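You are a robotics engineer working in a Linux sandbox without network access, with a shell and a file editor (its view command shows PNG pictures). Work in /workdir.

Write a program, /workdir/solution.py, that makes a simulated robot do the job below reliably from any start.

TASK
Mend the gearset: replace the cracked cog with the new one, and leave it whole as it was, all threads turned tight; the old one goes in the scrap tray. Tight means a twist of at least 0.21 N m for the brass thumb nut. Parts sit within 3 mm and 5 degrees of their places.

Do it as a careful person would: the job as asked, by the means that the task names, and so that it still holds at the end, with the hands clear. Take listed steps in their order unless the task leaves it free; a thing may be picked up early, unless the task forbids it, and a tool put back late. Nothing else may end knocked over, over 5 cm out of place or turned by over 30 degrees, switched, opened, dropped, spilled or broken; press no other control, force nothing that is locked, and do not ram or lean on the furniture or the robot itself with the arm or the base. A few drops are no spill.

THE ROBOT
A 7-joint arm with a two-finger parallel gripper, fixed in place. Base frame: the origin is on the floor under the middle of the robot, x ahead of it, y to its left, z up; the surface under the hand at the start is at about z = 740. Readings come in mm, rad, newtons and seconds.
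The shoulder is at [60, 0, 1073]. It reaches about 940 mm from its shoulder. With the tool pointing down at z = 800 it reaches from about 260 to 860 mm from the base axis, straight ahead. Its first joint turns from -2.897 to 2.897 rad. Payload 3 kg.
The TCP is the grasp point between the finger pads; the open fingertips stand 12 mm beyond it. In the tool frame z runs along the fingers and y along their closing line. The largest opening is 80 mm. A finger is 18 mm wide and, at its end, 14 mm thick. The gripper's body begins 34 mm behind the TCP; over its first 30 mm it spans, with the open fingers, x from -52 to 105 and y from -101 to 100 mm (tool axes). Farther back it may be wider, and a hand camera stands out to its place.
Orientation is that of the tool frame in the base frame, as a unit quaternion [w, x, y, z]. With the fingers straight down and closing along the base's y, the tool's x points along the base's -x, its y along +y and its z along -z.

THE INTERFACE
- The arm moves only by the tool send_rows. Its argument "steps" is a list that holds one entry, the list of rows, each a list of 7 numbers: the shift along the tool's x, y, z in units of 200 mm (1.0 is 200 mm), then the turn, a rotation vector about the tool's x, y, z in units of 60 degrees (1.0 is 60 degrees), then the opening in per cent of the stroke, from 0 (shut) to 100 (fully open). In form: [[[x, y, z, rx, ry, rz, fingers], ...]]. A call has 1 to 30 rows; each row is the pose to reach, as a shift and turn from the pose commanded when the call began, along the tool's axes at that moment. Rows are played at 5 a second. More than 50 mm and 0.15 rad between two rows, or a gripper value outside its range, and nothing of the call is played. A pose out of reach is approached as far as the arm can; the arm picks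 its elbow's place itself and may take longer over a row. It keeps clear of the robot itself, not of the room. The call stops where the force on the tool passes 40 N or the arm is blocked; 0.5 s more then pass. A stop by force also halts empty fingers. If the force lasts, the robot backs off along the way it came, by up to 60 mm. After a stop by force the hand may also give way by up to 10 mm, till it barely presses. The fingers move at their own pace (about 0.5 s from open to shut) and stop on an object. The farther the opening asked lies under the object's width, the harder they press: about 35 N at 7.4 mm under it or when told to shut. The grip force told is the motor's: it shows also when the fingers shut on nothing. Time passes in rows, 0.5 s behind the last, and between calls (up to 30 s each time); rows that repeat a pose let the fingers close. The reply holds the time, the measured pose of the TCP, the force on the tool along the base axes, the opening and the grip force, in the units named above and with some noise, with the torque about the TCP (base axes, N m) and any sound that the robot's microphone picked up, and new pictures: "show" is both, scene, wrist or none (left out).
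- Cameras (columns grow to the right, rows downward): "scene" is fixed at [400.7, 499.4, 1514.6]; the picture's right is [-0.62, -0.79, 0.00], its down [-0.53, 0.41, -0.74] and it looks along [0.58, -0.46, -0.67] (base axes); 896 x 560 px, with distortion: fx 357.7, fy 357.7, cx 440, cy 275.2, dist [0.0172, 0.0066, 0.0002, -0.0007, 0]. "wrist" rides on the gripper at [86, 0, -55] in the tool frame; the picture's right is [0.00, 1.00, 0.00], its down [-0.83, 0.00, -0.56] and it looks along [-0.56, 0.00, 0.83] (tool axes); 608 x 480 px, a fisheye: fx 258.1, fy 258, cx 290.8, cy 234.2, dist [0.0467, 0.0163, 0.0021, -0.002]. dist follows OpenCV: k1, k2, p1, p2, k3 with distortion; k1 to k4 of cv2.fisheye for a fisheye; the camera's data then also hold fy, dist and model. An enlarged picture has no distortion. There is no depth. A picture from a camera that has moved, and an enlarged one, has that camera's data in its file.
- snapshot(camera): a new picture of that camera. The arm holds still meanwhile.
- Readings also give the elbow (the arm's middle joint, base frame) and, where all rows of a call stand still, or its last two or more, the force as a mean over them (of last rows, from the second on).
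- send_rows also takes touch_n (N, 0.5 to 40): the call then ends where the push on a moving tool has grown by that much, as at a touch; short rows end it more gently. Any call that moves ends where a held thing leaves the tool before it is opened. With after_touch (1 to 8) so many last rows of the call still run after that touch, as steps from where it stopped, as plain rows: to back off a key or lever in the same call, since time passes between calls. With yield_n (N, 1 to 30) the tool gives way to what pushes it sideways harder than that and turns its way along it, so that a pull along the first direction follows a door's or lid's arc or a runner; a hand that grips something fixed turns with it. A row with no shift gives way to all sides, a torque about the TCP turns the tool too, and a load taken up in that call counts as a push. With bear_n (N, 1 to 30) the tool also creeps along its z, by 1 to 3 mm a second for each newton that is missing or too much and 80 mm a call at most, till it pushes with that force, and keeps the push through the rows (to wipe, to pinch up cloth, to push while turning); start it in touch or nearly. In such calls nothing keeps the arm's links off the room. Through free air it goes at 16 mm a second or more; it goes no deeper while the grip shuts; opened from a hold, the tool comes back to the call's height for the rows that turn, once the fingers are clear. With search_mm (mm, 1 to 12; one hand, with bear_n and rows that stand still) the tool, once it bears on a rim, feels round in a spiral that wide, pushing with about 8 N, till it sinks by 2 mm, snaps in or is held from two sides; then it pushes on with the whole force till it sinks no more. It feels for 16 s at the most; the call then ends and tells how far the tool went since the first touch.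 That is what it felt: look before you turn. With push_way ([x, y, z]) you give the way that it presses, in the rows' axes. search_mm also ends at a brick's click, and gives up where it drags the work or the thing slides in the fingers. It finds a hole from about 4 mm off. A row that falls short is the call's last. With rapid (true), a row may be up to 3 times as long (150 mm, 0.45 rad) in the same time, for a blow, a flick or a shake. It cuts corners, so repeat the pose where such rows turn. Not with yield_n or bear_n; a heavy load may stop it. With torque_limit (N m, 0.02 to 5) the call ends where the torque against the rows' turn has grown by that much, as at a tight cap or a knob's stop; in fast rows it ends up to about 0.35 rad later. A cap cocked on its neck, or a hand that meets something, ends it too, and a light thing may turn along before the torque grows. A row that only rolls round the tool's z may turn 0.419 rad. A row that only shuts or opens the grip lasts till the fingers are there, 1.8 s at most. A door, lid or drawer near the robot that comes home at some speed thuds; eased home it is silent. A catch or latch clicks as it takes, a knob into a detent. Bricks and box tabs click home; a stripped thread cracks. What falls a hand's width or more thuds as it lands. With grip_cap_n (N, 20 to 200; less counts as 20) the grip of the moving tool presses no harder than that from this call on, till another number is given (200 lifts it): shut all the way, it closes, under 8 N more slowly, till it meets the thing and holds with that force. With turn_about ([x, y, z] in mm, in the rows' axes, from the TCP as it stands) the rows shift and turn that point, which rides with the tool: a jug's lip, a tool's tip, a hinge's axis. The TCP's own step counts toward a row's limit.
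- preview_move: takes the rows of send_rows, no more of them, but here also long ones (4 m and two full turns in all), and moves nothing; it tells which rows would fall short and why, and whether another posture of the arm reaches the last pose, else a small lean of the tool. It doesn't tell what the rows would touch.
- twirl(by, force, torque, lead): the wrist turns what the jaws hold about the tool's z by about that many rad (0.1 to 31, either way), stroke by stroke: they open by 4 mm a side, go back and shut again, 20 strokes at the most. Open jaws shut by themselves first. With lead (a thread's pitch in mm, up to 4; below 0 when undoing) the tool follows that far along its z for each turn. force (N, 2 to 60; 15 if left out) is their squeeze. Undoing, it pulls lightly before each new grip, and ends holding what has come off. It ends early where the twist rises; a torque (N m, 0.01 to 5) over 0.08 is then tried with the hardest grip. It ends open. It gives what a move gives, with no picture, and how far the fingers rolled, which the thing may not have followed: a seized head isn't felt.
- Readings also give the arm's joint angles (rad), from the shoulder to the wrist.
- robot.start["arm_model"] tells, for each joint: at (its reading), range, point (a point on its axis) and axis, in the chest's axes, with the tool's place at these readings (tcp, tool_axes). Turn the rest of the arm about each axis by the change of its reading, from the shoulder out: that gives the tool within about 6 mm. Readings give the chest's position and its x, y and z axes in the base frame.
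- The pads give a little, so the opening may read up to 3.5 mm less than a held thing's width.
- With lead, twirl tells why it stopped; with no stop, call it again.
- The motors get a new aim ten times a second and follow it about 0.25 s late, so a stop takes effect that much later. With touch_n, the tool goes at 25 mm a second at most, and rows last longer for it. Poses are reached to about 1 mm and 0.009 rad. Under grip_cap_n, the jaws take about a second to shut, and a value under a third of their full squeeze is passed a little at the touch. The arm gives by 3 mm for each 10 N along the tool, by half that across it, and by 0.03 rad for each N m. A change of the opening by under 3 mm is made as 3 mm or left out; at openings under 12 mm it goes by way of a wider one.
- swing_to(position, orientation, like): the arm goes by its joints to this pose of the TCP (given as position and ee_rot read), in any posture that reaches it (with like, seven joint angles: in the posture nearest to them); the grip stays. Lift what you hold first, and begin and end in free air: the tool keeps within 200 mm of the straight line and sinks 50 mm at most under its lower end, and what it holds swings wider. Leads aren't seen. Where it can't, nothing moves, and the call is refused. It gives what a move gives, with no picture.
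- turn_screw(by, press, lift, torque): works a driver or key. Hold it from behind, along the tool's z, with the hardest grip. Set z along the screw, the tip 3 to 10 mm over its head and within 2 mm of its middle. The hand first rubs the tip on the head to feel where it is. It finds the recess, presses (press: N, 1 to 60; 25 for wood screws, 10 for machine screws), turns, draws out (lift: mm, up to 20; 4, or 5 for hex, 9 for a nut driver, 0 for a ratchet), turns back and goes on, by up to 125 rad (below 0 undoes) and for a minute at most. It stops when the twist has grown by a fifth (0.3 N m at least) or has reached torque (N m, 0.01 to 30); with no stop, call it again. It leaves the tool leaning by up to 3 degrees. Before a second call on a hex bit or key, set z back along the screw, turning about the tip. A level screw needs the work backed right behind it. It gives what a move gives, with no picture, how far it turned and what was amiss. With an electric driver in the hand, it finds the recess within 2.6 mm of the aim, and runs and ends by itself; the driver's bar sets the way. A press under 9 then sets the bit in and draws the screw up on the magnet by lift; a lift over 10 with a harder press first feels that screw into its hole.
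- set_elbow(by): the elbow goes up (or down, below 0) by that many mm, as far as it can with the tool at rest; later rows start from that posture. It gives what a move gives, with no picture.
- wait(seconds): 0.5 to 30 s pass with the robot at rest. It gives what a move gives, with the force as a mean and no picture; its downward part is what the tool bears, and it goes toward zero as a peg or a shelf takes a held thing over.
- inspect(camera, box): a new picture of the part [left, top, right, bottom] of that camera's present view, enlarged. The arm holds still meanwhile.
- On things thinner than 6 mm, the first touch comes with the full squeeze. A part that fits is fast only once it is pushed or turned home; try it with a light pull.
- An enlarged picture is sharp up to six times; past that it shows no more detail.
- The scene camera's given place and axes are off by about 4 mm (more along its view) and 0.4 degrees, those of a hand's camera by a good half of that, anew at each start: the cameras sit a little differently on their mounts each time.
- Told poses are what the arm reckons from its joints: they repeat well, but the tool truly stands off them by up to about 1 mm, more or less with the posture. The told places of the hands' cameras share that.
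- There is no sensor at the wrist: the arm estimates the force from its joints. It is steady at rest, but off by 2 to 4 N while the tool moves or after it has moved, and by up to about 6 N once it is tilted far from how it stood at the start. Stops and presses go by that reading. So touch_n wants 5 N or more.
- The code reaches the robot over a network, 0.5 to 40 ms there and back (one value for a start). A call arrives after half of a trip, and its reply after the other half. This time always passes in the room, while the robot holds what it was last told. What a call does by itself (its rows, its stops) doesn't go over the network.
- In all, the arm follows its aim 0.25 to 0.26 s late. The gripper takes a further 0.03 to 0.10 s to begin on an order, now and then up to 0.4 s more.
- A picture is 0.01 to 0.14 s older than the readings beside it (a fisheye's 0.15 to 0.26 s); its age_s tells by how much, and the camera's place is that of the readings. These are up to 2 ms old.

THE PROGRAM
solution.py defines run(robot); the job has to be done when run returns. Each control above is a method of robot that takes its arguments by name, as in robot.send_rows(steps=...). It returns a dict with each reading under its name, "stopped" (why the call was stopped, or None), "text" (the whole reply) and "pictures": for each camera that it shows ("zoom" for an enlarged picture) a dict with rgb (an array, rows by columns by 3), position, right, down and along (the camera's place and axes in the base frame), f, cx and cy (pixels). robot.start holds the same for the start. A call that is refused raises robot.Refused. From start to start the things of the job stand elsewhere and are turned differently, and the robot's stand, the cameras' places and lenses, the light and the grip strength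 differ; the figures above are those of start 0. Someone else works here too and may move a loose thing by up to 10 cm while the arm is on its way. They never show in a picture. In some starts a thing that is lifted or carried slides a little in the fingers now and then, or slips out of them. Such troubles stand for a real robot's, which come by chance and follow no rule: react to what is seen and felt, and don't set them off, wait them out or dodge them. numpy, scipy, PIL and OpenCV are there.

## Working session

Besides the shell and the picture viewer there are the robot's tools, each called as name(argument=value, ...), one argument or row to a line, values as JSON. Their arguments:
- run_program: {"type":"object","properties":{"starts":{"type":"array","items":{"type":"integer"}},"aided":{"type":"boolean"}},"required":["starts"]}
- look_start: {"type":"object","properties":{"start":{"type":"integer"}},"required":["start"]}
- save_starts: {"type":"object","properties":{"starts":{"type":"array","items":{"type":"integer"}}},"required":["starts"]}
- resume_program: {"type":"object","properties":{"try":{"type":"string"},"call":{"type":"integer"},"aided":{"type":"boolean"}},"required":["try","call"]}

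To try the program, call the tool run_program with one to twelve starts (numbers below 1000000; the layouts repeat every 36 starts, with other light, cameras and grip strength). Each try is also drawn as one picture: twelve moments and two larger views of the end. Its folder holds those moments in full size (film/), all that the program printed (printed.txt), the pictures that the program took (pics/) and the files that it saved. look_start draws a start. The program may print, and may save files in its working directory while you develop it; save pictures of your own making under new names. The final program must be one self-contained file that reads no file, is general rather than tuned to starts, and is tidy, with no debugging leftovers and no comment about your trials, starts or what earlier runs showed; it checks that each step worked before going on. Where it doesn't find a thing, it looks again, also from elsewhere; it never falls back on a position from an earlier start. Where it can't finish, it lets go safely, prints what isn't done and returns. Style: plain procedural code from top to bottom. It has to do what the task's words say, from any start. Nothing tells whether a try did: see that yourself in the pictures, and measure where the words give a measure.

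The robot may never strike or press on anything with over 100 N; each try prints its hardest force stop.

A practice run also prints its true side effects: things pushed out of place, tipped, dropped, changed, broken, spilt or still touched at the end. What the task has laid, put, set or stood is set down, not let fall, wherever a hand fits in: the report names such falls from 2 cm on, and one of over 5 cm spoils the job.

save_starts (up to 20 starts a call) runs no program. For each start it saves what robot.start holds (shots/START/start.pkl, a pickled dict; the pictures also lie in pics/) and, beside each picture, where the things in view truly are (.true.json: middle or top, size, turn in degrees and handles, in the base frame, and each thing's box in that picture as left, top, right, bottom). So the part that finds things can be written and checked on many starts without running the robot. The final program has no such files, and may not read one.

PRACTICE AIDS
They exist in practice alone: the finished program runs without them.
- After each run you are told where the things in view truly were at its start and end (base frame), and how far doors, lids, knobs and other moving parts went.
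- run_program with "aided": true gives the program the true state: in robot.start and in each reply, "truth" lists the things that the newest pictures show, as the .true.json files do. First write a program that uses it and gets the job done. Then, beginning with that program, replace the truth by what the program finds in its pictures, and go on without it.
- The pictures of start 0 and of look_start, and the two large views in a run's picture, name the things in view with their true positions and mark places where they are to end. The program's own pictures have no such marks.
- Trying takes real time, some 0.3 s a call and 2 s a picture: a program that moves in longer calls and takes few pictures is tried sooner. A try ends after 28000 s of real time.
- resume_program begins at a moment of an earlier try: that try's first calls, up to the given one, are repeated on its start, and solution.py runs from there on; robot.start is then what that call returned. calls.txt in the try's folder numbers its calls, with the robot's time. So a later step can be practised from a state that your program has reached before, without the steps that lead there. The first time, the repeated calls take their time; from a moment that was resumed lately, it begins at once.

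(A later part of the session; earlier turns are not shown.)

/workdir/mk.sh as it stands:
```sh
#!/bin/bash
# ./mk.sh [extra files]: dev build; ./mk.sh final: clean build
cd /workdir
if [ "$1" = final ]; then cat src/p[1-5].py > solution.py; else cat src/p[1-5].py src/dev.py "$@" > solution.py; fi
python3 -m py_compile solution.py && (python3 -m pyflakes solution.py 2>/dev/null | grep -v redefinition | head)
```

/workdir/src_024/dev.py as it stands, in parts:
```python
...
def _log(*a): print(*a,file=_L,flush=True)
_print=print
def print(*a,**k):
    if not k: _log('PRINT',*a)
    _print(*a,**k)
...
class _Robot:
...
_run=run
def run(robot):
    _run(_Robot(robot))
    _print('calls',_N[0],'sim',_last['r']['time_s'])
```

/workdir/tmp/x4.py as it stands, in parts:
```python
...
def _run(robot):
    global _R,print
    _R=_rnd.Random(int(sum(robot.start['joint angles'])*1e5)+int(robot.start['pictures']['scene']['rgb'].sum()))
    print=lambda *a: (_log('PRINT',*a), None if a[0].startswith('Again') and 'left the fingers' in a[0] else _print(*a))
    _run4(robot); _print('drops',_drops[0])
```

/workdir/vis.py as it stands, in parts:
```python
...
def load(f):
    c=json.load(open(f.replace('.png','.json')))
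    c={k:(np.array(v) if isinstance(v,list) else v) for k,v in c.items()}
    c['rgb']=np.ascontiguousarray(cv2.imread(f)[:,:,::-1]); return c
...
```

run_program(
  starts=[19,20,21,22,23,24,25,29,30,31],
  aided=true,
)

```text
start 19: the program crashed; ended at 1 s after 1 calls; force stops 0; side effects: none; picture: runs/025_start19/film.png
truly, at the start (base frame, mm): ring gear middle [488.0, 622.0, 762.0], turned -45.0 degrees; sun gear middle [488.0, 622.0, 792.0], turned -45.0 degrees; cog middle [401.0, 386.0, 756.0], turned 126.0 degrees; cog middle [530.0, 611.0, 770.0], turned -15.0 degrees; cog middle [477.0, 665.0, 770.0], turned 105.0 degrees; clear guard middle [488.0, 622.0, 801.0], turned -45.0 degrees; brass thumb nut middle [414.0, 696.0, 803.0], turned -45.0 degrees; brass thumb nut middle [561.0, 549.0, 803.0], turned -45.0 degrees; red hand knob middle [488.0, 622.0, 823.0], turned -45.0 degrees; cracked cog middle [457.0, 591.0, 770.0], turned -135.0 degrees; scrap tray top [771.0, 384.0, 744.0], turned -78.0 degrees
truly, at the end (base frame, mm): ring gear middle [488.0, 622.0, 762.0], turned -45.0 degrees; sun gear middle [488.0, 622.0, 792.0], turned -45.0 degrees; cog middle [401.0, 386.0, 756.0], turned 126.0 degrees; cog middle [530.0, 611.0, 770.0], turned -15.0 degrees; cog middle [477.0, 665.0, 770.0], turned 105.0 degrees; clear guard middle [488.0, 622.0, 801.0], turned -45.0 degrees; brass thumb nut middle [414.0, 696.0, 803.0], turned -45.0 degrees; brass thumb nut middle [561.0, 549.0, 803.0], turned -45.0 degrees; red hand knob middle [488.0, 622.0, 823.0], turned -45.0 degrees; cracked cog middle [457.0, 591.0, 770.0], turned -135.0 degrees; scrap tray top [771.0, 384.0, 744.0], turned -78.0 degrees
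Traceback (most recent call last):
  File "solution.py", line 1514, in run
    _run(_Robot(robot))
    ~~~~^^^^^^^^^^^^^^^
  File "solution.py", line 1538, in _run
    _run4(robot); _print('drops',_drops[0])
    ~~~~~^^^^^^^
  File "solution.py", line 1437, in run
    step()
    ~~~~^^
  File "solution.py", line 1422, in <lambda>
    ("find the gearset, the new cog and the tray", lambda: persist(job, survey)),
                                                           ~~~~~~~^^^^^^^^^^^^^
  File "solution.py", line 1085, in persist
    return step(job, *args)
  File "solution.py", line 1122, in survey
    job.gearset, job.parts = find_gearset(job), []
                             ~~~~~~~~~~~~^^^^^
  File "solution.py", line 1111, in find_gearset
    go(job, raised(job.state, max(0, HIGH - job.state[2])))
    ~~^^^^^^^^^^^^^^^^^^^^^^^^^^^^^^^^^^^^^^^^^^^^^^^^^^^^^
  File "solution.py", line 699, in go
    stopped = play(job, states + states[-1:])["stopped"]
              ~~~~^^^^^^^^^^^^^^^^^^^^^^^^^^^
  File "solution.py", line 1532, in play
    return _play(job,states,**how)
  File "solution.py", line 687, in play
    reply = note(job, job.robot.send_rows(steps=[rows], **how))
                      ~~~~~~~~~~~~~~~~~~~^^^^^^^^^^^^^^^^^^^^^
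  File "solution.py", line 1491, in call
    _log(f"#{_N[0]} t{r['time_s']:.0f} {'>'.join(st)} {n if n!='send_rows' else len(k['steps'][0])}",kk or '',S,'F',np.array(r['force']),f"Mz{r['moment'][2]:.2f} w{r['gripper_width']}"+(f" g{r['gripper_force']:.0f}" if r['gripper_force']>5 else ''),_arm_note(s.start['arm_model'],r,T) if 'arm_model' in s.start else '',(r['stopped'] or '')[:90],*ex)
    ~~~~^^^^^^^^^^^^^^^^^^^^^^^^^^^^^^^^^^^^^^^^^^^^^^^^^^^^^^^^^^^^^^^^^^^^^^^^^^^^^^^^^^^^^^^^^^^^^^^^^^^^^^^^^^^^^^^^^^^^^^^^^^^^^^^^^^^^^^^^^^^^^^^^^^^^^^^^^^^^^^^^^^^^^^^^^^^^^^^^^^^^^^^^^^^^^^^^^^^^^^^^^^^^^^^^^^^^^^^^^^^^^^^^^^^^^^^^^^^^^^^^^^^^^^^^^^^^^^^^^^^^^^^^^^^^^^^^^^^^^^^^^^^^^^^^^^^^^^^^^^^^^^^^^^^^^^^^^^^^^^^^^^^^^^^^^^^^^^^^^^^^^
  File "solution.py", line 1450, in _log
    def _log(*a): print(*a,file=_L,flush=True)
                  ~~~~~^^^^^^^^^^^^^^^^^^^^^^^
TypeError: _run.<locals>.<lambda>() got an unexpected keyword argument 'file'

start 20: the program crashed; ended at 1 s after 1 calls; force stops 0; side effects: none; picture: runs/025_start20/film.png
truly, at the start (base frame, mm): ring gear middle [635.0, 245.0, 762.0], turned -90.0 degrees; sun gear middle [635.0, 245.0, 792.0], turned -90.0 degrees; cog middle [554.0, 479.0, 756.0], turned 178.0 degrees; cog middle [657.0, 207.0, 770.0], turned -60.0 degrees; cog middle [657.0, 283.0, 770.0], turned 60.0 degrees; clear guard middle [635.0, 245.0, 801.0], turned -90.0 degrees; brass thumb nut middle [635.0, 349.0, 803.0], turned -90.0 degrees; brass thumb nut middle [635.0, 141.0, 803.0], turned -90.0 degrees; red hand knob middle [635.0, 245.0, 823.0], turned -90.0 degrees; cracked cog middle [591.0, 245.0, 770.0], turned -180.0 degrees; scrap tray top [661.0, -16.0, 744.0], turned -112.0 degrees
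truly, at the end (base frame, mm): ring gear middle [635.0, 245.0, 762.0], turned -90.0 degrees; sun gear middle [635.0, 245.0, 792.0], turned -90.0 degrees; cog middle [554.0, 479.0, 756.0], turned 178.0 degrees; cog middle [657.0, 207.0, 770.0], turned -60.0 degrees; cog middle [657.0, 283.0, 770.0], turned 60.0 degrees; clear guard middle [635.0, 245.0, 801.0], turned -90.0 degrees; brass thumb nut middle [635.0, 349.0, 803.0], turned -90.0 degrees; brass thumb nut middle [635.0, 141.0, 803.0], turned -90.0 degrees; red hand knob middle [635.0, 245.0, 823.0], turned -90.0 degrees; cracked cog middle [591.0, 245.0, 770.0], turned -180.0 degrees; scrap tray top [661.0, -16.0, 744.0], turned -112.0 degrees
Traceback (most recent call last):
  File "solution.py", line 1514, in run
    _run(_Robot(robot))
    ~~~~^^^^^^^^^^^^^^^
  File "solution.py", line 1538, in _run
    _run4(robot); _print('drops',_drops[0])
    ~~~~~^^^^^^^
  File "solution.py", line 1437, in run
    step()
    ~~~~^^
  File "solution.py", line 1422, in <lambda>
    ("find the gearset, the new cog and the tray", lambda: persist(job, survey)),
                                                           ~~~~~~~^^^^^^^^^^^^^
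  File "solution.py", line 1085, in persist
    return step(job, *args)
  File "solution.py", line 1122, in survey
    job.gearset, job.parts = find_gearset(job), []
                             ~~~~~~~~~~~~^^^^^
  File "solution.py", line 1111, in find_gearset
    go(job, raised(job.state, max(0, HIGH - job.state[2])))
    ~~^^^^^^^^^^^^^^^^^^^^^^^^^^^^^^^^^^^^^^^^^^^^^^^^^^^^^
  File "solution.py", line 699, in go
    stopped = play(job, states + states[-1:])["stopped"]
              ~~~~^^^^^^^^^^^^^^^^^^^^^^^^^^^
  File "solution.py", line 1532, in play
    return _play(job,states,**how)
  File "solution.py", line 687, in play
    reply = note(job, job.robot.send_rows(steps=[rows], **how))
                      ~~~~~~~~~~~~~~~~~~~^^^^^^^^^^^^^^^^^^^^^
  File "solution.py", line 1491, in call
    _log(f"#{_N[0]} t{r['time_s']:.0f} {'>'.join(st)} {n if n!='send_rows' else len(k['steps'][0])}",kk or '',S,'F',np.array(r['force']),f"Mz{r['moment'][2]:.2f} w{r['gripper_width']}"+(f" g{r['gripper_force']:.0f}" if r['gripper_force']>5 else ''),_arm_note(s.start['arm_model'],r,T) if 'arm_model' in s.start else '',(r['stopped'] or '')[:90],*ex)
    ~~~~^^^^^^^^^^^^^^^^^^^^^^^^^^^^^^^^^^^^^^^^^^^^^^^^^^^^^^^^^^^^^^^^^^^^^^^^^^^^^^^^^^^^^^^^^^^^^^^^^^^^^^^^^^^^^^^^^^^^^^^^^^^^^^^^^^^^^^^^^^^^^^^^^^^^^^^^^^^^^^^^^^^^^^^^^^^^^^^^^^^^^^^^^^^^^^^^^^^^^^^^^^^^^^^^^^^^^^^^^^^^^^^^^^^^^^^^^^^^^^^^^^^^^^^^^^^^^^^^^^^^^^^^^^^^^^^^^^^^^^^^^^^^^^^^^^^^^^^^^^^^^^^^^^^^^^^^^^^^^^^^^^^^^^^^^^^^^^^^^^^^^
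  File "solution.py", line 1450, in _log
    def _log(*a): print(*a,file=_L,flush=True)
                  ~~~~~^^^^^^^^^^^^^^^^^^^^^^^
TypeError: _run.<locals>.<lambda>() got an unexpected keyword argument 'file'

start 21: the program crashed; ended at 1 s after 1 calls; force stops 0; side effects: none; picture: runs/025_start21/film.png
truly, at the start (base frame, mm): ring gear middle [735.0, 195.0, 762.0], turned -90.0 degrees; sun gear middle [735.0, 195.0, 792.0], turned -90.0 degrees; cog middle [591.0, 371.0, 756.0], turned -41.0 degrees; cog middle [757.0, 157.0, 770.0], turned -60.0 degrees; cog middle [757.0, 233.0, 770.0], turned 60.0 degrees; clear guard middle [735.0, 195.0, 801.0], turned -90.0 degrees; brass thumb nut middle [735.0, 299.0, 803.0], turned -90.0 degrees; brass thumb nut middle [735.0, 91.0, 803.0], turned -90.0 degrees; red hand knob middle [735.0, 195.0, 823.0], turned -90.0 degrees; cracked cog middle [691.0, 195.0, 770.0], turned 180.0 degrees; scrap tray top [879.0, -108.0, 744.0], turned -64.0 degrees
truly, at the end (base frame, mm): ring gear middle [735.0, 195.0, 762.0], turned -90.0 degrees; sun gear middle [735.0, 195.0, 792.0], turned -90.0 degrees; cog middle [591.0, 371.0, 756.0], turned -41.0 degrees; cog middle [757.0, 157.0, 770.0], turned -60.0 degrees; cog middle [757.0, 233.0, 770.0], turned 60.0 degrees; clear guard middle [735.0, 195.0, 801.0], turned -90.0 degrees; brass thumb nut middle [735.0, 299.0, 803.0], turned -90.0 degrees; brass thumb nut middle [735.0, 91.0, 803.0], turned -90.0 degrees; red hand knob middle [735.0, 195.0, 823.0], turned -90.0 degrees; cracked cog middle [691.0, 195.0, 770.0], turned 180.0 degrees; scrap tray top [879.0, -108.0, 744.0], turned -64.0 degrees
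Traceback (most recent call last):
  File "solution.py", line 1514, in run
    _run(_Robot(robot))
    ~~~~^^^^^^^^^^^^^^^
  File "solution.py", line 1538, in _run
    _run4(robot); _print('drops',_drops[0])
    ~~~~~^^^^^^^
  File "solution.py", line 1437, in run
    step()
    ~~~~^^
  File "solution.py", line 1422, in <lambda>
    ("find the gearset, the new cog and the tray", lambda: persist(job, survey)),
                                                           ~~~~~~~^^^^^^^^^^^^^
  File "solution.py", line 1085, in persist
    return step(job, *args)
  File "solution.py", line 1122, in survey
    job.gearset, job.parts = find_gearset(job), []
                             ~~~~~~~~~~~~^^^^^
  File "solution.py", line 1111, in find_gearset
    go(job, raised(job.state, max(0, HIGH - job.state[2])))
    ~~^^^^^^^^^^^^^^^^^^^^^^^^^^^^^^^^^^^^^^^^^^^^^^^^^^^^^
  File "solution.py", line 699, in go
    stopped = play(job, states + states[-1:])["stopped"]
              ~~~~^^^^^^^^^^^^^^^^^^^^^^^^^^^
  File "solution.py", line 1532, in play
    return _play(job,states,**how)
  File "solution.py", line 687, in play
    reply = note(job, job.robot.send_rows(steps=[rows], **how))
                      ~~~~~~~~~~~~~~~~~~~^^^^^^^^^^^^^^^^^^^^^
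  File "solution.py", line 1491, in call
    _log(f"#{_N[0]} t{r['time_s']:.0f} {'>'.join(st)} {n if n!='send_rows' else len(k['steps'][0])}",kk or '',S,'F',np.array(r['force']),f"Mz{r['moment'][2]:.2f} w{r['gripper_width']}"+(f" g{r['gripper_force']:.0f}" if r['gripper_force']>5 else ''),_arm_note(s.start['arm_model'],r,T) if 'arm_model' in s.start else '',(r['stopped'] or '')[:90],*ex)
    ~~~~^^^^^^^^^^^^^^^^^^^^^^^^^^^^^^^^^^^^^^^^^^^^^^^^^^^^^^^^^^^^^^^^^^^^^^^^^^^^^^^^^^^^^^^^^^^^^^^^^^^^^^^^^^^^^^^^^^^^^^^^^^^^^^^^^^^^^^^^^^^^^^^^^^^^^^^^^^^^^^^^^^^^^^^^^^^^^^^^^^^^^^^^^^^^^^^^^^^^^^^^^^^^^^^^^^^^^^^^^^^^^^^^^^^^^^^^^^^^^^^^^^^^^^^^^^^^^^^^^^^^^^^^^^^^^^^^^^^^^^^^^^^^^^^^^^^^^^^^^^^^^^^^^^^^^^^^^^^^^^^^^^^^^^^^^^^^^^^^^^^^^
  File "solution.py", line 1450, in _log
    def _log(*a): print(*a,file=_L,flush=True)
                  ~~~~~^^^^^^^^^^^^^^^^^^^^^^^
TypeError: _run.<locals>.<lambda>() got an unexpected keyword argument 'file'

start 22: the program crashed; ended at 1 s after 1 calls; force stops 0; side effects: none; picture: runs/025_start22/film.png
truly, at the start (base frame, mm): ring gear middle [635.0, 245.0, 762.0], turned -90.0 degrees; sun gear middle [635.0, 245.0, 792.0], turned -90.0 degrees; cog middle [591.0, 516.0, 756.0], turned -166.0 degrees; cog middle [657.0, 207.0, 770.0], turned -60.0 degrees; cog middle [657.0, 283.0, 770.0], turned 60.0 degrees; clear guard middle [635.0, 245.0, 801.0], turned -90.0 degrees; brass thumb nut middle [635.0, 349.0, 803.0], turned -90.0 degrees; brass thumb nut middle [635.0, 141.0, 803.0], turned -90.0 degrees; red hand knob middle [635.0, 245.0, 823.0], turned -90.0 degrees; cracked cog middle [591.0, 245.0, 770.0], turned -180.0 degrees; scrap tray top [610.0, -41.0, 744.0], turned -75.0 degrees
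truly, at the end (base frame, mm): ring gear middle [635.0, 245.0, 762.0], turned -90.0 degrees; sun gear middle [635.0, 245.0, 792.0], turned -90.0 degrees; cog middle [591.0, 516.0, 756.0], turned -166.0 degrees; cog middle [657.0, 207.0, 770.0], turned -60.0 degrees; cog middle [657.0, 283.0, 770.0], turned 60.0 degrees; clear guard middle [635.0, 245.0, 801.0], turned -90.0 degrees; brass thumb nut middle [635.0, 349.0, 803.0], turned -90.0 degrees; brass thumb nut middle [635.0, 141.0, 803.0], turned -90.0 degrees; red hand knob middle [635.0, 245.0, 823.0], turned -90.0 degrees; cracked cog middle [591.0, 245.0, 770.0], turned -180.0 degrees; scrap tray top [610.0, -41.0, 744.0], turned -75.0 degrees
Traceback (most recent call last):
  File "solution.py", line 1514, in run
    _run(_Robot(robot))
    ~~~~^^^^^^^^^^^^^^^
  File "solution.py", line 1538, in _run
    _run4(robot); _print('drops',_drops[0])
    ~~~~~^^^^^^^
  File "solution.py", line 1437, in run
    step()
    ~~~~^^
  File "solution.py", line 1422, in <lambda>
    ("find the gearset, the new cog and the tray", lambda: persist(job, survey)),
                                                           ~~~~~~~^^^^^^^^^^^^^
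  File "solution.py", line 1085, in persist
    return step(job, *args)
  File "solution.py", line 1122, in survey
    job.gearset, job.parts = find_gearset(job), []
                             ~~~~~~~~~~~~^^^^^
  File "solution.py", line 1111, in find_gearset
    go(job, raised(job.state, max(0, HIGH - job.state[2])))
    ~~^^^^^^^^^^^^^^^^^^^^^^^^^^^^^^^^^^^^^^^^^^^^^^^^^^^^^
  File "solution.py", line 699, in go
    stopped = play(job, states + states[-1:])["stopped"]
              ~~~~^^^^^^^^^^^^^^^^^^^^^^^^^^^
  File "solution.py", line 1532, in play
    return _play(job,states,**how)
  File "solution.py", line 687, in play
    reply = note(job, job.robot.send_rows(steps=[rows], **how))
                      ~~~~~~~~~~~~~~~~~~~^^^^^^^^^^^^^^^^^^^^^
  File "solution.py", line 1491, in call
    _log(f"#{_N[0]} t{r['time_s']:.0f} {'>'.join(st)} {n if n!='send_rows' else len(k['steps'][0])}",kk or '',S,'F',np.array(r['force']),f"Mz{r['moment'][2]:.2f} w{r['gripper_width']}"+(f" g{r['gripper_force']:.0f}" if r['gripper_force']>5 else ''),_arm_note(s.start['arm_model'],r,T) if 'arm_model' in s.start else '',(r['stopped'] or '')[:90],*ex)
    ~~~~^^^^^^^^^^^^^^^^^^^^^^^^^^^^^^^^^^^^^^^^^^^^^^^^^^^^^^^^^^^^^^^^^^^^^^^^^^^^^^^^^^^^^^^^^^^^^^^^^^^^^^^^^^^^^^^^^^^^^^^^^^^^^^^^^^^^^^^^^^^^^^^^^^^^^^^^^^^^^^^^^^^^^^^^^^^^^^^^^^^^^^^^^^^^^^^^^^^^^^^^^^^^^^^^^^^^^^^^^^^^^^^^^^^^^^^^^^^^^^^^^^^^^^^^^^^^^^^^^^^^^^^^^^^^^^^^^^^^^^^^^^^^^^^^^^^^^^^^^^^^^^^^^^^^^^^^^^^^^^^^^^^^^^^^^^^^^^^^^^^^^
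  File "solution.py", line 1450, in _log
    def _log(*a): print(*a,file=_L,flush=True)
                  ~~~~~^^^^^^^^^^^^^^^^^^^^^^^
TypeError: _run.<locals>.<lambda>() got an unexpected keyword argument 'file'

start 23: the program crashed; ended at 1 s after 1 calls; force stops 0; side effects: none; picture: runs/025_start23/film.png
truly, at the start (base frame, mm): ring gear middle [635.0, 245.0, 762.0], turned -90.0 degrees; sun gear middle [635.0, 245.0, 792.0], turned -90.0 degrees; cog middle [471.0, 390.0, 756.0], turned 62.0 degrees; cog middle [657.0, 283.0, 770.0], turned 60.0 degrees; clear guard middle [635.0, 245.0, 801.0], turned -90.0 degrees; brass thumb nut middle [635.0, 349.0, 803.0], turned -90.0 degrees; brass thumb nut middle [635.0, 141.0, 803.0], turned -90.0 degrees; red hand knob middle [635.0, 245.0, 823.0], turned -90.0 degrees; cracked cog middle [591.0, 245.0, 770.0], turned 180.0 degrees; scrap tray top [772.0, -47.0, 744.0], turned -89.0 degrees
truly, at the end (base frame, mm): ring gear middle [635.0, 245.0, 762.0], turned -90.0 degrees; sun gear middle [635.0, 245.0, 792.0], turned -90.0 degrees; cog middle [471.0, 390.0, 756.0], turned 62.0 degrees; cog middle [657.0, 283.0, 770.0], turned 60.0 degrees; clear guard middle [635.0, 245.0, 801.0], turned -90.0 degrees; brass thumb nut middle [635.0, 349.0, 803.0], turned -90.0 degrees; brass thumb nut middle [635.0, 141.0, 803.0], turned -90.0 degrees; red hand knob middle [635.0, 245.0, 823.0], turned -90.0 degrees; cracked cog middle [591.0, 245.0, 770.0], turned 180.0 degrees; scrap tray top [772.0, -47.0, 744.0], turned -89.0 degrees
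Traceback (most recent call last):
  File "solution.py", line 1514, in run
    _run(_Robot(robot))
    ~~~~^^^^^^^^^^^^^^^
  File "solution.py", line 1538, in _run
    _run4(robot); _print('drops',_drops[0])
    ~~~~~^^^^^^^
  File "solution.py", line 1437, in run
    step()
    ~~~~^^
  File "solution.py", line 1422, in <lambda>
    ("find the gearset, the new cog and the tray", lambda: persist(job, survey)),
                                                           ~~~~~~~^^^^^^^^^^^^^
  File "solution.py", line 1085, in persist
    return step(job, *args)
  File "solution.py", line 1122, in survey
    job.gearset, job.parts = find_gearset(job), []
                             ~~~~~~~~~~~~^^^^^
  File "solution.py", line 1111, in find_gearset
    go(job, raised(job.state, max(0, HIGH - job.state[2])))
    ~~^^^^^^^^^^^^^^^^^^^^^^^^^^^^^^^^^^^^^^^^^^^^^^^^^^^^^
  File "solution.py", line 699, in go
    stopped = play(job, states + states[-1:])["stopped"]
              ~~~~^^^^^^^^^^^^^^^^^^^^^^^^^^^
  File "solution.py", line 1532, in play
    return _play(job,states,**how)
  File "solution.py", line 687, in play
    reply = note(job, job.robot.send_rows(steps=[rows], **how))
                      ~~~~~~~~~~~~~~~~~~~^^^^^^^^^^^^^^^^^^^^^
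  File "solution.py", line 1491, in call
    _log(f"#{_N[0]} t{r['time_s']:.0f} {'>'.join(st)} {n if n!='send_rows' else len(k['steps'][0])}",kk or '',S,'F',np.array(r['force']),f"Mz{r['moment'][2]:.2f} w{r['gripper_width']}"+(f" g{r['gripper_force']:.0f}" if r['gripper_force']>5 else ''),_arm_note(s.start['arm_model'],r,T) if 'arm_model' in s.start else '',(r['stopped'] or '')[:90],*ex)
    ~~~~^^^^^^^^^^^^^^^^^^^^^^^^^^^^^^^^^^^^^^^^^^^^^^^^^^^^^^^^^^^^^^^^^^^^^^^^^^^^^^^^^^^^^^^^^^^^^^^^^^^^^^^^^^^^^^^^^^^^^^^^^^^^^^^^^^^^^^^^^^^^^^^^^^^^^^^^^^^^^^^^^^^^^^^^^^^^^^^^^^^^^^^^^^^^^^^^^^^^^^^^^^^^^^^^^^^^^^^^^^^^^^^^^^^^^^^^^^^^^^^^^^^^^^^^^^^^^^^^^^^^^^^^^^^^^^^^^^^^^^^^^^^^^^^^^^^^^^^^^^^^^^^^^^^^^^^^^^^^^^^^^^^^^^^^^^^^^^^^^^^^^
  File "solution.py", line 1450, in _log
    def _log(*a): print(*a,file=_L,flush=True)
                  ~~~~~^^^^^^^^^^^^^^^^^^^^^^^
TypeError: _run.<locals>.<lambda>() got an unexpected keyword argument 'file'

start 24: the program crashed; ended at 1 s after 1 calls; force stops 0; side effects: none; picture: runs/025_start24/film.png
truly, at the start (base frame, mm): ring gear middle [452.0, 587.0, 762.0], turned -45.0 degrees; sun gear middle [452.0, 587.0, 792.0], turned -45.0 degrees; cog middle [267.0, 697.0, 756.0], turned 97.0 degrees; cog middle [495.0, 576.0, 770.0], turned -15.0 degrees; cog middle [441.0, 629.0, 770.0], turned 105.0 degrees; clear guard middle [452.0, 587.0, 801.0], turned -45.0 degrees; brass thumb nut middle [379.0, 661.0, 803.0], turned -45.0 degrees; brass thumb nut middle [526.0, 513.0, 803.0], turned -45.0 degrees; red hand knob middle [452.0, 587.0, 823.0], turned -45.0 degrees; cracked cog middle [421.0, 556.0, 770.0], turned -135.0 degrees; scrap tray top [630.0, 336.0, 744.0], turned -15.0 degrees
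truly, at the end (base frame, mm): ring gear middle [452.0, 587.0, 762.0], turned -45.0 degrees; sun gear middle [452.0, 587.0, 792.0], turned -45.0 degrees; cog middle [267.0, 697.0, 756.0], turned 97.0 degrees; cog middle [495.0, 576.0, 770.0], turned -15.0 degrees; cog middle [441.0, 629.0, 770.0], turned 105.0 degrees; clear guard middle [452.0, 587.0, 801.0], turned -45.0 degrees; brass thumb nut middle [379.0, 661.0, 803.0], turned -45.0 degrees; brass thumb nut middle [526.0, 513.0, 803.0], turned -45.0 degrees; red hand knob middle [452.0, 587.0, 823.0], turned -45.0 degrees; cracked cog middle [421.0, 556.0, 770.0], turned -135.0 degrees; scrap tray top [630.0, 336.0, 744.0], turned -15.0 degrees
Traceback (most recent call last):
  File "solution.py", line 1514, in run
    _run(_Robot(robot))
    ~~~~^^^^^^^^^^^^^^^
  File "solution.py", line 1538, in _run
    _run4(robot); _print('drops',_drops[0])
    ~~~~~^^^^^^^
  File "solution.py", line 1437, in run
    step()
    ~~~~^^
  File "solution.py", line 1422, in <lambda>
    ("find the gearset, the new cog and the tray", lambda: persist(job, survey)),
                                                           ~~~~~~~^^^^^^^^^^^^^
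  File "solution.py", line 1085, in persist
    return step(job, *args)
  File "solution.py", line 1122, in survey
    job.gearset, job.parts = find_gearset(job), []
                             ~~~~~~~~~~~~^^^^^
  File "solution.py", line 1111, in find_gearset
    go(job, raised(job.state, max(0, HIGH - job.state[2])))
    ~~^^^^^^^^^^^^^^^^^^^^^^^^^^^^^^^^^^^^^^^^^^^^^^^^^^^^^
  File "solution.py", line 699, in go
    stopped = play(job, states + states[-1:])["stopped"]
              ~~~~^^^^^^^^^^^^^^^^^^^^^^^^^^^
  File "solution.py", line 1532, in play
    return _play(job,states,**how)
  File "solution.py", line 687, in play
    reply = note(job, job.robot.send_rows(steps=[rows], **how))
                      ~~~~~~~~~~~~~~~~~~~^^^^^^^^^^^^^^^^^^^^^
  File "solution.py", line 1491, in call
    _log(f"#{_N[0]} t{r['time_s']:.0f} {'>'.join(st)} {n if n!='send_rows' else len(k['steps'][0])}",kk or '',S,'F',np.array(r['force']),f"Mz{r['moment'][2]:.2f} w{r['gripper_width']}"+(f" g{r['gripper_force']:.0f}" if r['gripper_force']>5 else ''),_arm_note(s.start['arm_model'],r,T) if 'arm_model' in s.start else '',(r['stopped'] or '')[:90],*ex)
    ~~~~^^^^^^^^^^^^^^^^^^^^^^^^^^^^^^^^^^^^^^^^^^^^^^^^^^^^^^^^^^^^^^^^^^^^^^^^^^^^^^^^^^^^^^^^^^^^^^^^^^^^^^^^^^^^^^^^^^^^^^^^^^^^^^^^^^^^^^^^^^^^^^^^^^^^^^^^^^^^^^^^^^^^^^^^^^^^^^^^^^^^^^^^^^^^^^^^^^^^^^^^^^^^^^^^^^^^^^^^^^^^^^^^^^^^^^^^^^^^^^^^^^^^^^^^^^^^^^^^^^^^^^^^^^^^^^^^^^^^^^^^^^^^^^^^^^^^^^^^^^^^^^^^^^^^^^^^^^^^^^^^^^^^^^^^^^^^^^^^^^^^^
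  File "solution.py", line 1450, in _log
    def _log(*a): print(*a,file=_L,flush=True)
                  ~~~~~^^^^^^^^^^^^^^^^^^^^^^^
TypeError: _run.<locals>.<lambda>() got an unexpected keyword argument 'file'

start 25: the program crashed; ended at 1 s after 1 calls; force stops 0; side effects: none; picture: runs/025_start25/film.png
truly, at the start (base frame, mm): ring gear middle [685.0, 145.0, 762.0], turned -90.0 degrees; sun gear middle [685.0, 145.0, 792.0], turned -90.0 degrees; cog middle [545.0, 234.0, 756.0], turned -150.0 degrees; cog middle [707.0, 107.0, 770.0], turned -60.0 degrees; cog middle [707.0, 183.0, 770.0], turned 60.0 degrees; clear guard middle [685.0, 145.0, 801.0], turned -90.0 degrees; brass thumb nut middle [685.0, 249.0, 803.0], turned -90.0 degrees; brass thumb nut middle [685.0, 41.0, 803.0], turned -90.0 degrees; red hand knob middle [685.0, 145.0, 823.0], turned -90.0 degrees; cracked cog middle [641.0, 145.0, 770.0], turned 180.0 degrees; scrap tray top [799.0, -202.0, 744.0], turned -94.0 degrees
truly, at the end (base frame, mm): ring gear middle [685.0, 145.0, 762.0], turned -90.0 degrees; sun gear middle [685.0, 145.0, 792.0], turned -90.0 degrees; cog middle [545.0, 234.0, 756.0], turned -150.0 degrees; cog middle [707.0, 107.0, 770.0], turned -60.0 degrees; cog middle [707.0, 183.0, 770.0], turned 60.0 degrees; clear guard middle [685.0, 145.0, 801.0], turned -90.0 degrees; brass thumb nut middle [685.0, 249.0, 803.0], turned -90.0 degrees; brass thumb nut middle [685.0, 41.0, 803.0], turned -90.0 degrees; red hand knob middle [685.0, 145.0, 823.0], turned -90.0 degrees; cracked cog middle [641.0, 145.0, 770.0], turned 180.0 degrees; scrap tray top [799.0, -202.0, 744.0], turned -94.0 degrees
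Traceback (most recent call last):
  File "solution.py", line 1514, in run
    _run(_Robot(robot))
    ~~~~^^^^^^^^^^^^^^^
  File "solution.py", line 1538, in _run
    _run4(robot); _print('drops',_drops[0])
    ~~~~~^^^^^^^
  File "solution.py", line 1437, in run
    step()
    ~~~~^^
  File "solution.py", line 1422, in <lambda>
    ("find the gearset, the new cog and the tray", lambda: persist(job, survey)),
                                                           ~~~~~~~^^^^^^^^^^^^^
  File "solution.py", line 1085, in persist
    return step(job, *args)
  File "solution.py", line 1122, in survey
    job.gearset, job.parts = find_gearset(job), []
                             ~~~~~~~~~~~~^^^^^
  File "solution.py", line 1111, in find_gearset
    go(job, raised(job.state, max(0, HIGH - job.state[2])))
    ~~^^^^^^^^^^^^^^^^^^^^^^^^^^^^^^^^^^^^^^^^^^^^^^^^^^^^^
  File "solution.py", line 699, in go
    stopped = play(job, states + states[-1:])["stopped"]
              ~~~~^^^^^^^^^^^^^^^^^^^^^^^^^^^
  File "solution.py", line 1532, in play
    return _play(job,states,**how)
  File "solution.py", line 687, in play
    reply = note(job, job.robot.send_rows(steps=[rows], **how))
                      ~~~~~~~~~~~~~~~~~~~^^^^^^^^^^^^^^^^^^^^^
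  File "solution.py", line 1491, in call
    _log(f"#{_N[0]} t{r['time_s']:.0f} {'>'.join(st)} {n if n!='send_rows' else len(k['steps'][0])}",kk or '',S,'F',np.array(r['force']),f"Mz{r['moment'][2]:.2f} w{r['gripper_width']}"+(f" g{r['gripper_force']:.0f}" if r['gripper_force']>5 else ''),_arm_note(s.start['arm_model'],r,T) if 'arm_model' in s.start else '',(r['stopped'] or '')[:90],*ex)
    ~~~~^^^^^^^^^^^^^^^^^^^^^^^^^^^^^^^^^^^^^^^^^^^^^^^^^^^^^^^^^^^^^^^^^^^^^^^^^^^^^^^^^^^^^^^^^^^^^^^^^^^^^^^^^^^^^^^^^^^^^^^^^^^^^^^^^^^^^^^^^^^^^^^^^^^^^^^^^^^^^^^^^^^^^^^^^^^^^^^^^^^^^^^^^^^^^^^^^^^^^^^^^^^^^^^^^^^^^^^^^^^^^^^^^^^^^^^^^^^^^^^^^^^^^^^^^^^^^^^^^^^^^^^^^^^^^^^^^^^^^^^^^^^^^^^^^^^^^^^^^^^^^^^^^^^^^^^^^^^^^^^^^^^^^^^^^^^^^^^^^^^^^
  File "solution.py", line 1450, in _log
    def _log(*a): print(*a,file=_L,flush=True)
                  ~~~~~^^^^^^^^^^^^^^^^^^^^^^^
TypeError: _run.<locals>.<lambda>() got an unexpected keyword argument 'file'

start 29: the program crashed; ended at 1 s after 1 calls; force stops 0; side effects: none; picture: runs/025_start29/film.png
truly, at the start (base frame, mm): ring gear middle [635.0, 95.0, 762.0], turned -90.0 degrees; sun gear middle [635.0, 95.0, 792.0], turned -90.0 degrees; cog middle [552.0, 301.0, 756.0], turned -12.0 degrees; cog middle [657.0, 57.0, 770.0], turned -60.0 degrees; cog middle [657.0, 133.0, 770.0], turned 60.0 degrees; clear guard middle [635.0, 95.0, 801.0], turned -90.0 degrees; brass thumb nut middle [635.0, 199.0, 803.0], turned -90.0 degrees; brass thumb nut middle [635.0, -9.0, 803.0], turned -90.0 degrees; red hand knob middle [635.0, 95.0, 823.0], turned -90.0 degrees; cracked cog middle [591.0, 95.0, 770.0], turned -180.0 degrees; scrap tray top [676.0, -250.0, 744.0], turned -86.0 degrees
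truly, at the end (base frame, mm): ring gear middle [635.0, 95.0, 762.0], turned -90.0 degrees; sun gear middle [635.0, 95.0, 792.0], turned -90.0 degrees; cog middle [552.0, 301.0, 756.0], turned -12.0 degrees; cog middle [657.0, 57.0, 770.0], turned -60.0 degrees; cog middle [657.0, 133.0, 770.0], turned 60.0 degrees; clear guard middle [635.0, 95.0, 801.0], turned -90.0 degrees; brass thumb nut middle [635.0, 199.0, 803.0], turned -90.0 degrees; brass thumb nut middle [635.0, -9.0, 803.0], turned -90.0 degrees; red hand knob middle [635.0, 95.0, 823.0], turned -90.0 degrees; cracked cog middle [591.0, 95.0, 770.0], turned -180.0 degrees; scrap tray top [676.0, -250.0, 744.0], turned -86.0 degrees
Traceback (most recent call last):
  File "solution.py", line 1514, in run
    _run(_Robot(robot))
    ~~~~^^^^^^^^^^^^^^^
  File "solution.py", line 1538, in _run
    _run4(robot); _print('drops',_drops[0])
    ~~~~~^^^^^^^
  File "solution.py", line 1437, in run
    step()
    ~~~~^^
  File "solution.py", line 1422, in <lambda>
    ("find the gearset, the new cog and the tray", lambda: persist(job, survey)),
                                                           ~~~~~~~^^^^^^^^^^^^^
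  File "solution.py", line 1085, in persist
    return step(job, *args)
  File "solution.py", line 1122, in survey
    job.gearset, job.parts = find_gearset(job), []
                             ~~~~~~~~~~~~^^^^^
  File "solution.py", line 1111, in find_gearset
    go(job, raised(job.state, max(0, HIGH - job.state[2])))
    ~~^^^^^^^^^^^^^^^^^^^^^^^^^^^^^^^^^^^^^^^^^^^^^^^^^^^^^
  File "solution.py", line 699, in go
    stopped = play(job, states + states[-1:])["stopped"]
              ~~~~^^^^^^^^^^^^^^^^^^^^^^^^^^^
  File "solution.py", line 1532, in play
    return _play(job,states,**how)
  File "solution.py", line 687, in play
    reply = note(job, job.robot.send_rows(steps=[rows], **how))
                      ~~~~~~~~~~~~~~~~~~~^^^^^^^^^^^^^^^^^^^^^
  File "solution.py", line 1491, in call
    _log(f"#{_N[0]} t{r['time_s']:.0f} {'>'.join(st)} {n if n!='send_rows' else len(k['steps'][0])}",kk or '',S,'F',np.array(r['force']),f"Mz{r['moment'][2]:.2f} w{r['gripper_width']}"+(f" g{r['gripper_force']:.0f}" if r['gripper_force']>5 else ''),_arm_note(s.start['arm_model'],r,T) if 'arm_model' in s.start else '',(r['stopped'] or '')[:90],*ex)
    ~~~~^^^^^^^^^^^^^^^^^^^^^^^^^^^^^^^^^^^^^^^^^^^^^^^^^^^^^^^^^^^^^^^^^^^^^^^^^^^^^^^^^^^^^^^^^^^^^^^^^^^^^^^^^^^^^^^^^^^^^^^^^^^^^^^^^^^^^^^^^^^^^^^^^^^^^^^^^^^^^^^^^^^^^^^^^^^^^^^^^^^^^^^^^^^^^^^^^^^^^^^^^^^^^^^^^^^^^^^^^^^^^^^^^^^^^^^^^^^^^^^^^^^^^^^^^^^^^^^^^^^^^^^^^^^^^^^^^^^^^^^^^^^^^^^^^^^^^^^^^^^^^^^^^^^^^^^^^^^^^^^^^^^^^^^^^^^^^^^^^^^^^
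  File "solution.py", line 1450, in _log
    def _log(*a): print(*a,file=_L,flush=True)
                  ~~~~~^^^^^^^^^^^^^^^^^^^^^^^
TypeError: _run.<locals>.<lambda>() got an unexpected keyword argument 'file'

start 30: the program crashed; ended at 1 s after 1 calls; force stops 0; side effects: none; picture: runs/025_start30/film.png
truly, at the start (base frame, mm): ring gear middle [685.0, 245.0, 762.0], turned -90.0 degrees; sun gear middle [685.0, 245.0, 792.0], turned -90.0 degrees; cog middle [700.0, 450.0, 756.0], turned 73.0 degrees; cog middle [707.0, 207.0, 770.0], turned -60.0 degrees; cog middle [707.0, 283.0, 770.0], turned 60.0 degrees; clear guard middle [685.0, 245.0, 801.0], turned -90.0 degrees; brass thumb nut middle [685.0, 349.0, 803.0], turned -90.0 degrees; brass thumb nut middle [685.0, 141.0, 803.0], turned -90.0 degrees; red hand knob middle [685.0, 245.0, 823.0], turned -90.0 degrees; cracked cog middle [641.0, 245.0, 770.0], turned 180.0 degrees; scrap tray top [780.0, 4.0, 744.0], turned -108.0 degrees
truly, at the end (base frame, mm): ring gear middle [685.0, 245.0, 762.0], turned -90.0 degrees; sun gear middle [685.0, 245.0, 792.0], turned -90.0 degrees; cog middle [700.0, 450.0, 756.0], turned 73.0 degrees; cog middle [707.0, 207.0, 770.0], turned -60.0 degrees; cog middle [707.0, 283.0, 770.0], turned 60.0 degrees; clear guard middle [685.0, 245.0, 801.0], turned -90.0 degrees; brass thumb nut middle [685.0, 349.0, 803.0], turned -90.0 degrees; brass thumb nut middle [685.0, 141.0, 803.0], turned -90.0 degrees; red hand knob middle [685.0, 245.0, 823.0], turned -90.0 degrees; cracked cog middle [641.0, 245.0, 770.0], turned 180.0 degrees; scrap tray top [780.0, 4.0, 744.0], turned -108.0 degrees
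Traceback (most recent call last):
  File "solution.py", line 1514, in run
    _run(_Robot(robot))
    ~~~~^^^^^^^^^^^^^^^
  File "solution.py", line 1538, in _run
    _run4(robot); _print('drops',_drops[0])
    ~~~~~^^^^^^^
  File "solution.py", line 1437, in run
    step()
    ~~~~^^
  File "solution.py", line 1422, in <lambda>
    ("find the gearset, the new cog and the tray", lambda: persist(job, survey)),
                                                           ~~~~~~~^^^^^^^^^^^^^
  File "solution.py", line 1085, in persist
    return step(job, *args)
  File "solution.py", line 1122, in survey
    job.gearset, job.parts = find_gearset(job), []
                             ~~~~~~~~~~~~^^^^^
  File "solution.py", line 1111, in find_gearset
    go(job, raised(job.state, max(0, HIGH - job.state[2])))
    ~~^^^^^^^^^^^^^^^^^^^^^^^^^^^^^^^^^^^^^^^^^^^^^^^^^^^^^
  File "solution.py", line 699, in go
    stopped = play(job, states + states[-1:])["stopped"]
              ~~~~^^^^^^^^^^^^^^^^^^^^^^^^^^^
  File "solution.py", line 1532, in play
    return _play(job,states,**how)
  File "solution.py", line 687, in play
    reply = note(job, job.robot.send_rows(steps=[rows], **how))
                      ~~~~~~~~~~~~~~~~~~~^^^^^^^^^^^^^^^^^^^^^
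  File "solution.py", line 1491, in call
    _log(f"#{_N[0]} t{r['time_s']:.0f} {'>'.join(st)} {n if n!='send_rows' else len(k['steps'][0])}",kk or '',S,'F',np.array(r['force']),f"Mz{r['moment'][2]:.2f} w{r['gripper_width']}"+(f" g{r['gripper_force']:.0f}" if r['gripper_force']>5 else ''),_arm_note(s.start['arm_model'],r,T) if 'arm_model' in s.start else '',(r['stopped'] or '')[:90],*ex)
    ~~~~^^^^^^^^^^^^^^^^^^^^^^^^^^^^^^^^^^^^^^^^^^^^^^^^^^^^^^^^^^^^^^^^^^^^^^^^^^^^^^^^^^^^^^^^^^^^^^^^^^^^^^^^^^^^^^^^^^^^^^^^^^^^^^^^^^^^^^^^^^^^^^^^^^^^^^^^^^^^^^^^^^^^^^^^^^^^^^^^^^^^^^^^^^^^^^^^^^^^^^^^^^^^^^^^^^^^^^^^^^^^^^^^^^^^^^^^^^^^^^^^^^^^^^^^^^^^^^^^^^^^^^^^^^^^^^^^^^^^^^^^^^^^^^^^^^^^^^^^^^^^^^^^^^^^^^^^^^^^^^^^^^^^^^^^^^^^^^^^^^^^^
  File "solution.py", line 1450, in _log
    def _log(*a): print(*a,file=_L,flush=True)
                  ~~~~~^^^^^^^^^^^^^^^^^^^^^^^
TypeError: _run.<locals>.<lambda>() got an unexpected keyword argument 'file'

start 31: the program crashed; ended at 1 s after 1 calls; force stops 0; side effects: none; picture: runs/025_start31/film.png
truly, at the start (base frame, mm): ring gear middle [453.0, 658.0, 762.0], turned -45.0 degrees; sun gear middle [453.0, 658.0, 792.0], turned -45.0 degrees; cog middle [269.0, 712.0, 756.0], turned 68.0 degrees; cog middle [495.0, 646.0, 770.0], turned -15.0 degrees; cog middle [441.0, 700.0, 770.0], turned 105.0 degrees; clear guard middle [453.0, 658.0, 801.0], turned -45.0 degrees; brass thumb nut middle [379.0, 731.0, 803.0], turned -45.0 degrees; brass thumb nut middle [526.0, 584.0, 803.0], turned -45.0 degrees; red hand knob middle [453.0, 658.0, 823.0], turned -45.0 degrees; cracked cog middle [421.0, 626.0, 770.0], turned -135.0 degrees; scrap tray top [605.0, 478.0, 744.0], turned -31.0 degrees
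truly, at the end (base frame, mm): ring gear middle [453.0, 658.0, 762.0], turned -45.0 degrees; sun gear middle [453.0, 658.0, 792.0], turned -45.0 degrees; cog middle [269.0, 712.0, 756.0], turned 68.0 degrees; cog middle [495.0, 646.0, 770.0], turned -15.0 degrees; cog middle [441.0, 700.0, 770.0], turned 105.0 degrees; clear guard middle [453.0, 658.0, 801.0], turned -45.0 degrees; brass thumb nut middle [379.0, 731.0, 803.0], turned -45.0 degrees; brass thumb nut middle [526.0, 584.0, 803.0], turned -45.0 degrees; red hand knob middle [453.0, 658.0, 823.0], turned -45.0 degrees; cracked cog middle [421.0, 626.0, 770.0], turned -135.0 degrees; scrap tray top [605.0, 478.0, 744.0], turned -31.0 degrees
Traceback (most recent call last):
  File "solution.py", line 1514, in run
    _run(_Robot(robot))
    ~~~~^^^^^^^^^^^^^^^
  File "solution.py", line 1538, in _run
    _run4(robot); _print('drops',_drops[0])
    ~~~~~^^^^^^^
  File "solution.py", line 1437, in run
    step()
    ~~~~^^
  File "solution.py", line 1422, in <lambda>
    ("find the gearset, the new cog and the tray", lambda: persist(job, survey)),
                                                           ~~~~~~~^^^^^^^^^^^^^
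  File "solution.py", line 1085, in persist
    return step(job, *args)
  File "solution.py", line 1122, in survey
    job.gearset, job.parts = find_gearset(job), []
                             ~~~~~~~~~~~~^^^^^
  File "solution.py", line 1111, in find_gearset
    go(job, raised(job.state, max(0, HIGH - job.state[2])))
    ~~^^^^^^^^^^^^^^^^^^^^^^^^^^^^^^^^^^^^^^^^^^^^^^^^^^^^^
  File "solution.py", line 699, in go
    stopped = play(job, states + states[-1:])["stopped"]
              ~~~~^^^^^^^^^^^^^^^^^^^^^^^^^^^
  File "solution.py", line 1532, in play
    return _play(job,states,**how)
  File "solution.py", line 687, in play
    reply = note(job, job.robot.send_rows(steps=[rows], **how))
                      ~~~~~~~~~~~~~~~~~~~^^^^^^^^^^^^^^^^^^^^^
  File "solution.py", line 1491, in call
    _log(f"#{_N[0]} t{r['time_s']:.0f} {'>'.join(st)} {n if n!='send_rows' else len(k['steps'][0])}",kk or '',S,'F',np.array(r['force']),f"Mz{r['moment'][2]:.2f} w{r['gripper_width']}"+(f" g{r['gripper_force']:.0f}" if r['gripper_force']>5 else ''),_arm_note(s.start['arm_model'],r,T) if 'arm_model' in s.start else '',(r['stopped'] or '')[:90],*ex)
    ~~~~^^^^^^^^^^^^^^^^^^^^^^^^^^^^^^^^^^^^^^^^^^^^^^^^^^^^^^^^^^^^^^^^^^^^^^^^^^^^^^^^^^^^^^^^^^^^^^^^^^^^^^^^^^^^^^^^^^^^^^^^^^^^^^^^^^^^^^^^^^^^^^^^^^^^^^^^^^^^^^^^^^^^^^^^^^^^^^^^^^^^^^^^^^^^^^^^^^^^^^^^^^^^^^^^^^^^^^^^^^^^^^^^^^^^^^^^^^^^^^^^^^^^^^^^^^^^^^^^^^^^^^^^^^^^^^^^^^^^^^^^^^^^^^^^^^^^^^^^^^^^^^^^^^^^^^^^^^^^^^^^^^^^^^^^^^^^^^^^^^^^^
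  File "solution.py", line 1450, in _log
    def _log(*a): print(*a,file=_L,flush=True)
                  ~~~~~^^^^^^^^^^^^^^^^^^^^^^^
TypeError: _run.<locals>.<lambda>() got an unexpected keyword argument 'file'
```

```bash
cd /workdir; python3 - <<'EOF'
s=open('src/dev.py').read()
s=s.replace("def _log(*a): print(*a,file=_L,flush=True)\n_print=print\n","_print=print\ndef _log(*a): _print(*a,file=_L,flush=True)\n")
s=s.replace("def run(robot):\n    _run(_Robot(robot))\n","def run(robot):\n    try: _run(_Robot(robot))\n    except Exception as e:\n        _log(_tb.format_exc()); _print('CRASH',repr(e)[:150],[f'{f.name}:{f.lineno}' for f in _tb.extract_tb(e.__traceback__)[-3:]])\n")
open('src/dev.py','w').write(s)
EOF
cat > tmp/smoke.py <<'EOF'
# smoke test of solution.py with a fake robot that only moves (pictures = start pictures)
import pickle,os,numpy as np,runpy
from scipy.spatial.transform import Rotation as R
os.chdir('/workdir/tmp'); S=pickle.load(open('/workdir/shots/0/start.pkl','rb'))
class Fake:
    class Refused(Exception): pass
    start=S; r=dict(S); n=0
    def send_rows(s,steps,**k):
        s.n+=1
        if s.n>12: raise KeyboardInterrupt
        w,x,y,z=s.r['ee_rot']; q=R.from_quat([x,y,z,w]); row=np.array(steps[0][-1]); p=np.array(s.r['position'])+q.apply(row[:3]*200); q=q*R.from_rotvec(row[3:6]*np.pi/3); x,y,z,w=q.as_quat()
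        ja=list(s.r['joint angles']); ja[6]+=row[5]*np.pi/3
        s.r={**s.r,'position':list(p),'ee_rot':[w,x,y,z],'stopped':None,'joint angles':ja}; return s.r
    def wait(s,**k): return s.r
    def snapshot(s,**k): return {'pictures':S['pictures']}
try: runpy.run_path('/workdir/solution.py')['run'](Fake())
except KeyboardInterrupt: print('smoke ok')
EOF
./mk.sh tmp/x4.py; python3 tmp/smoke.py 2>&1 | tail -5 | cut -c1-200
```

```text
smoke ok
```

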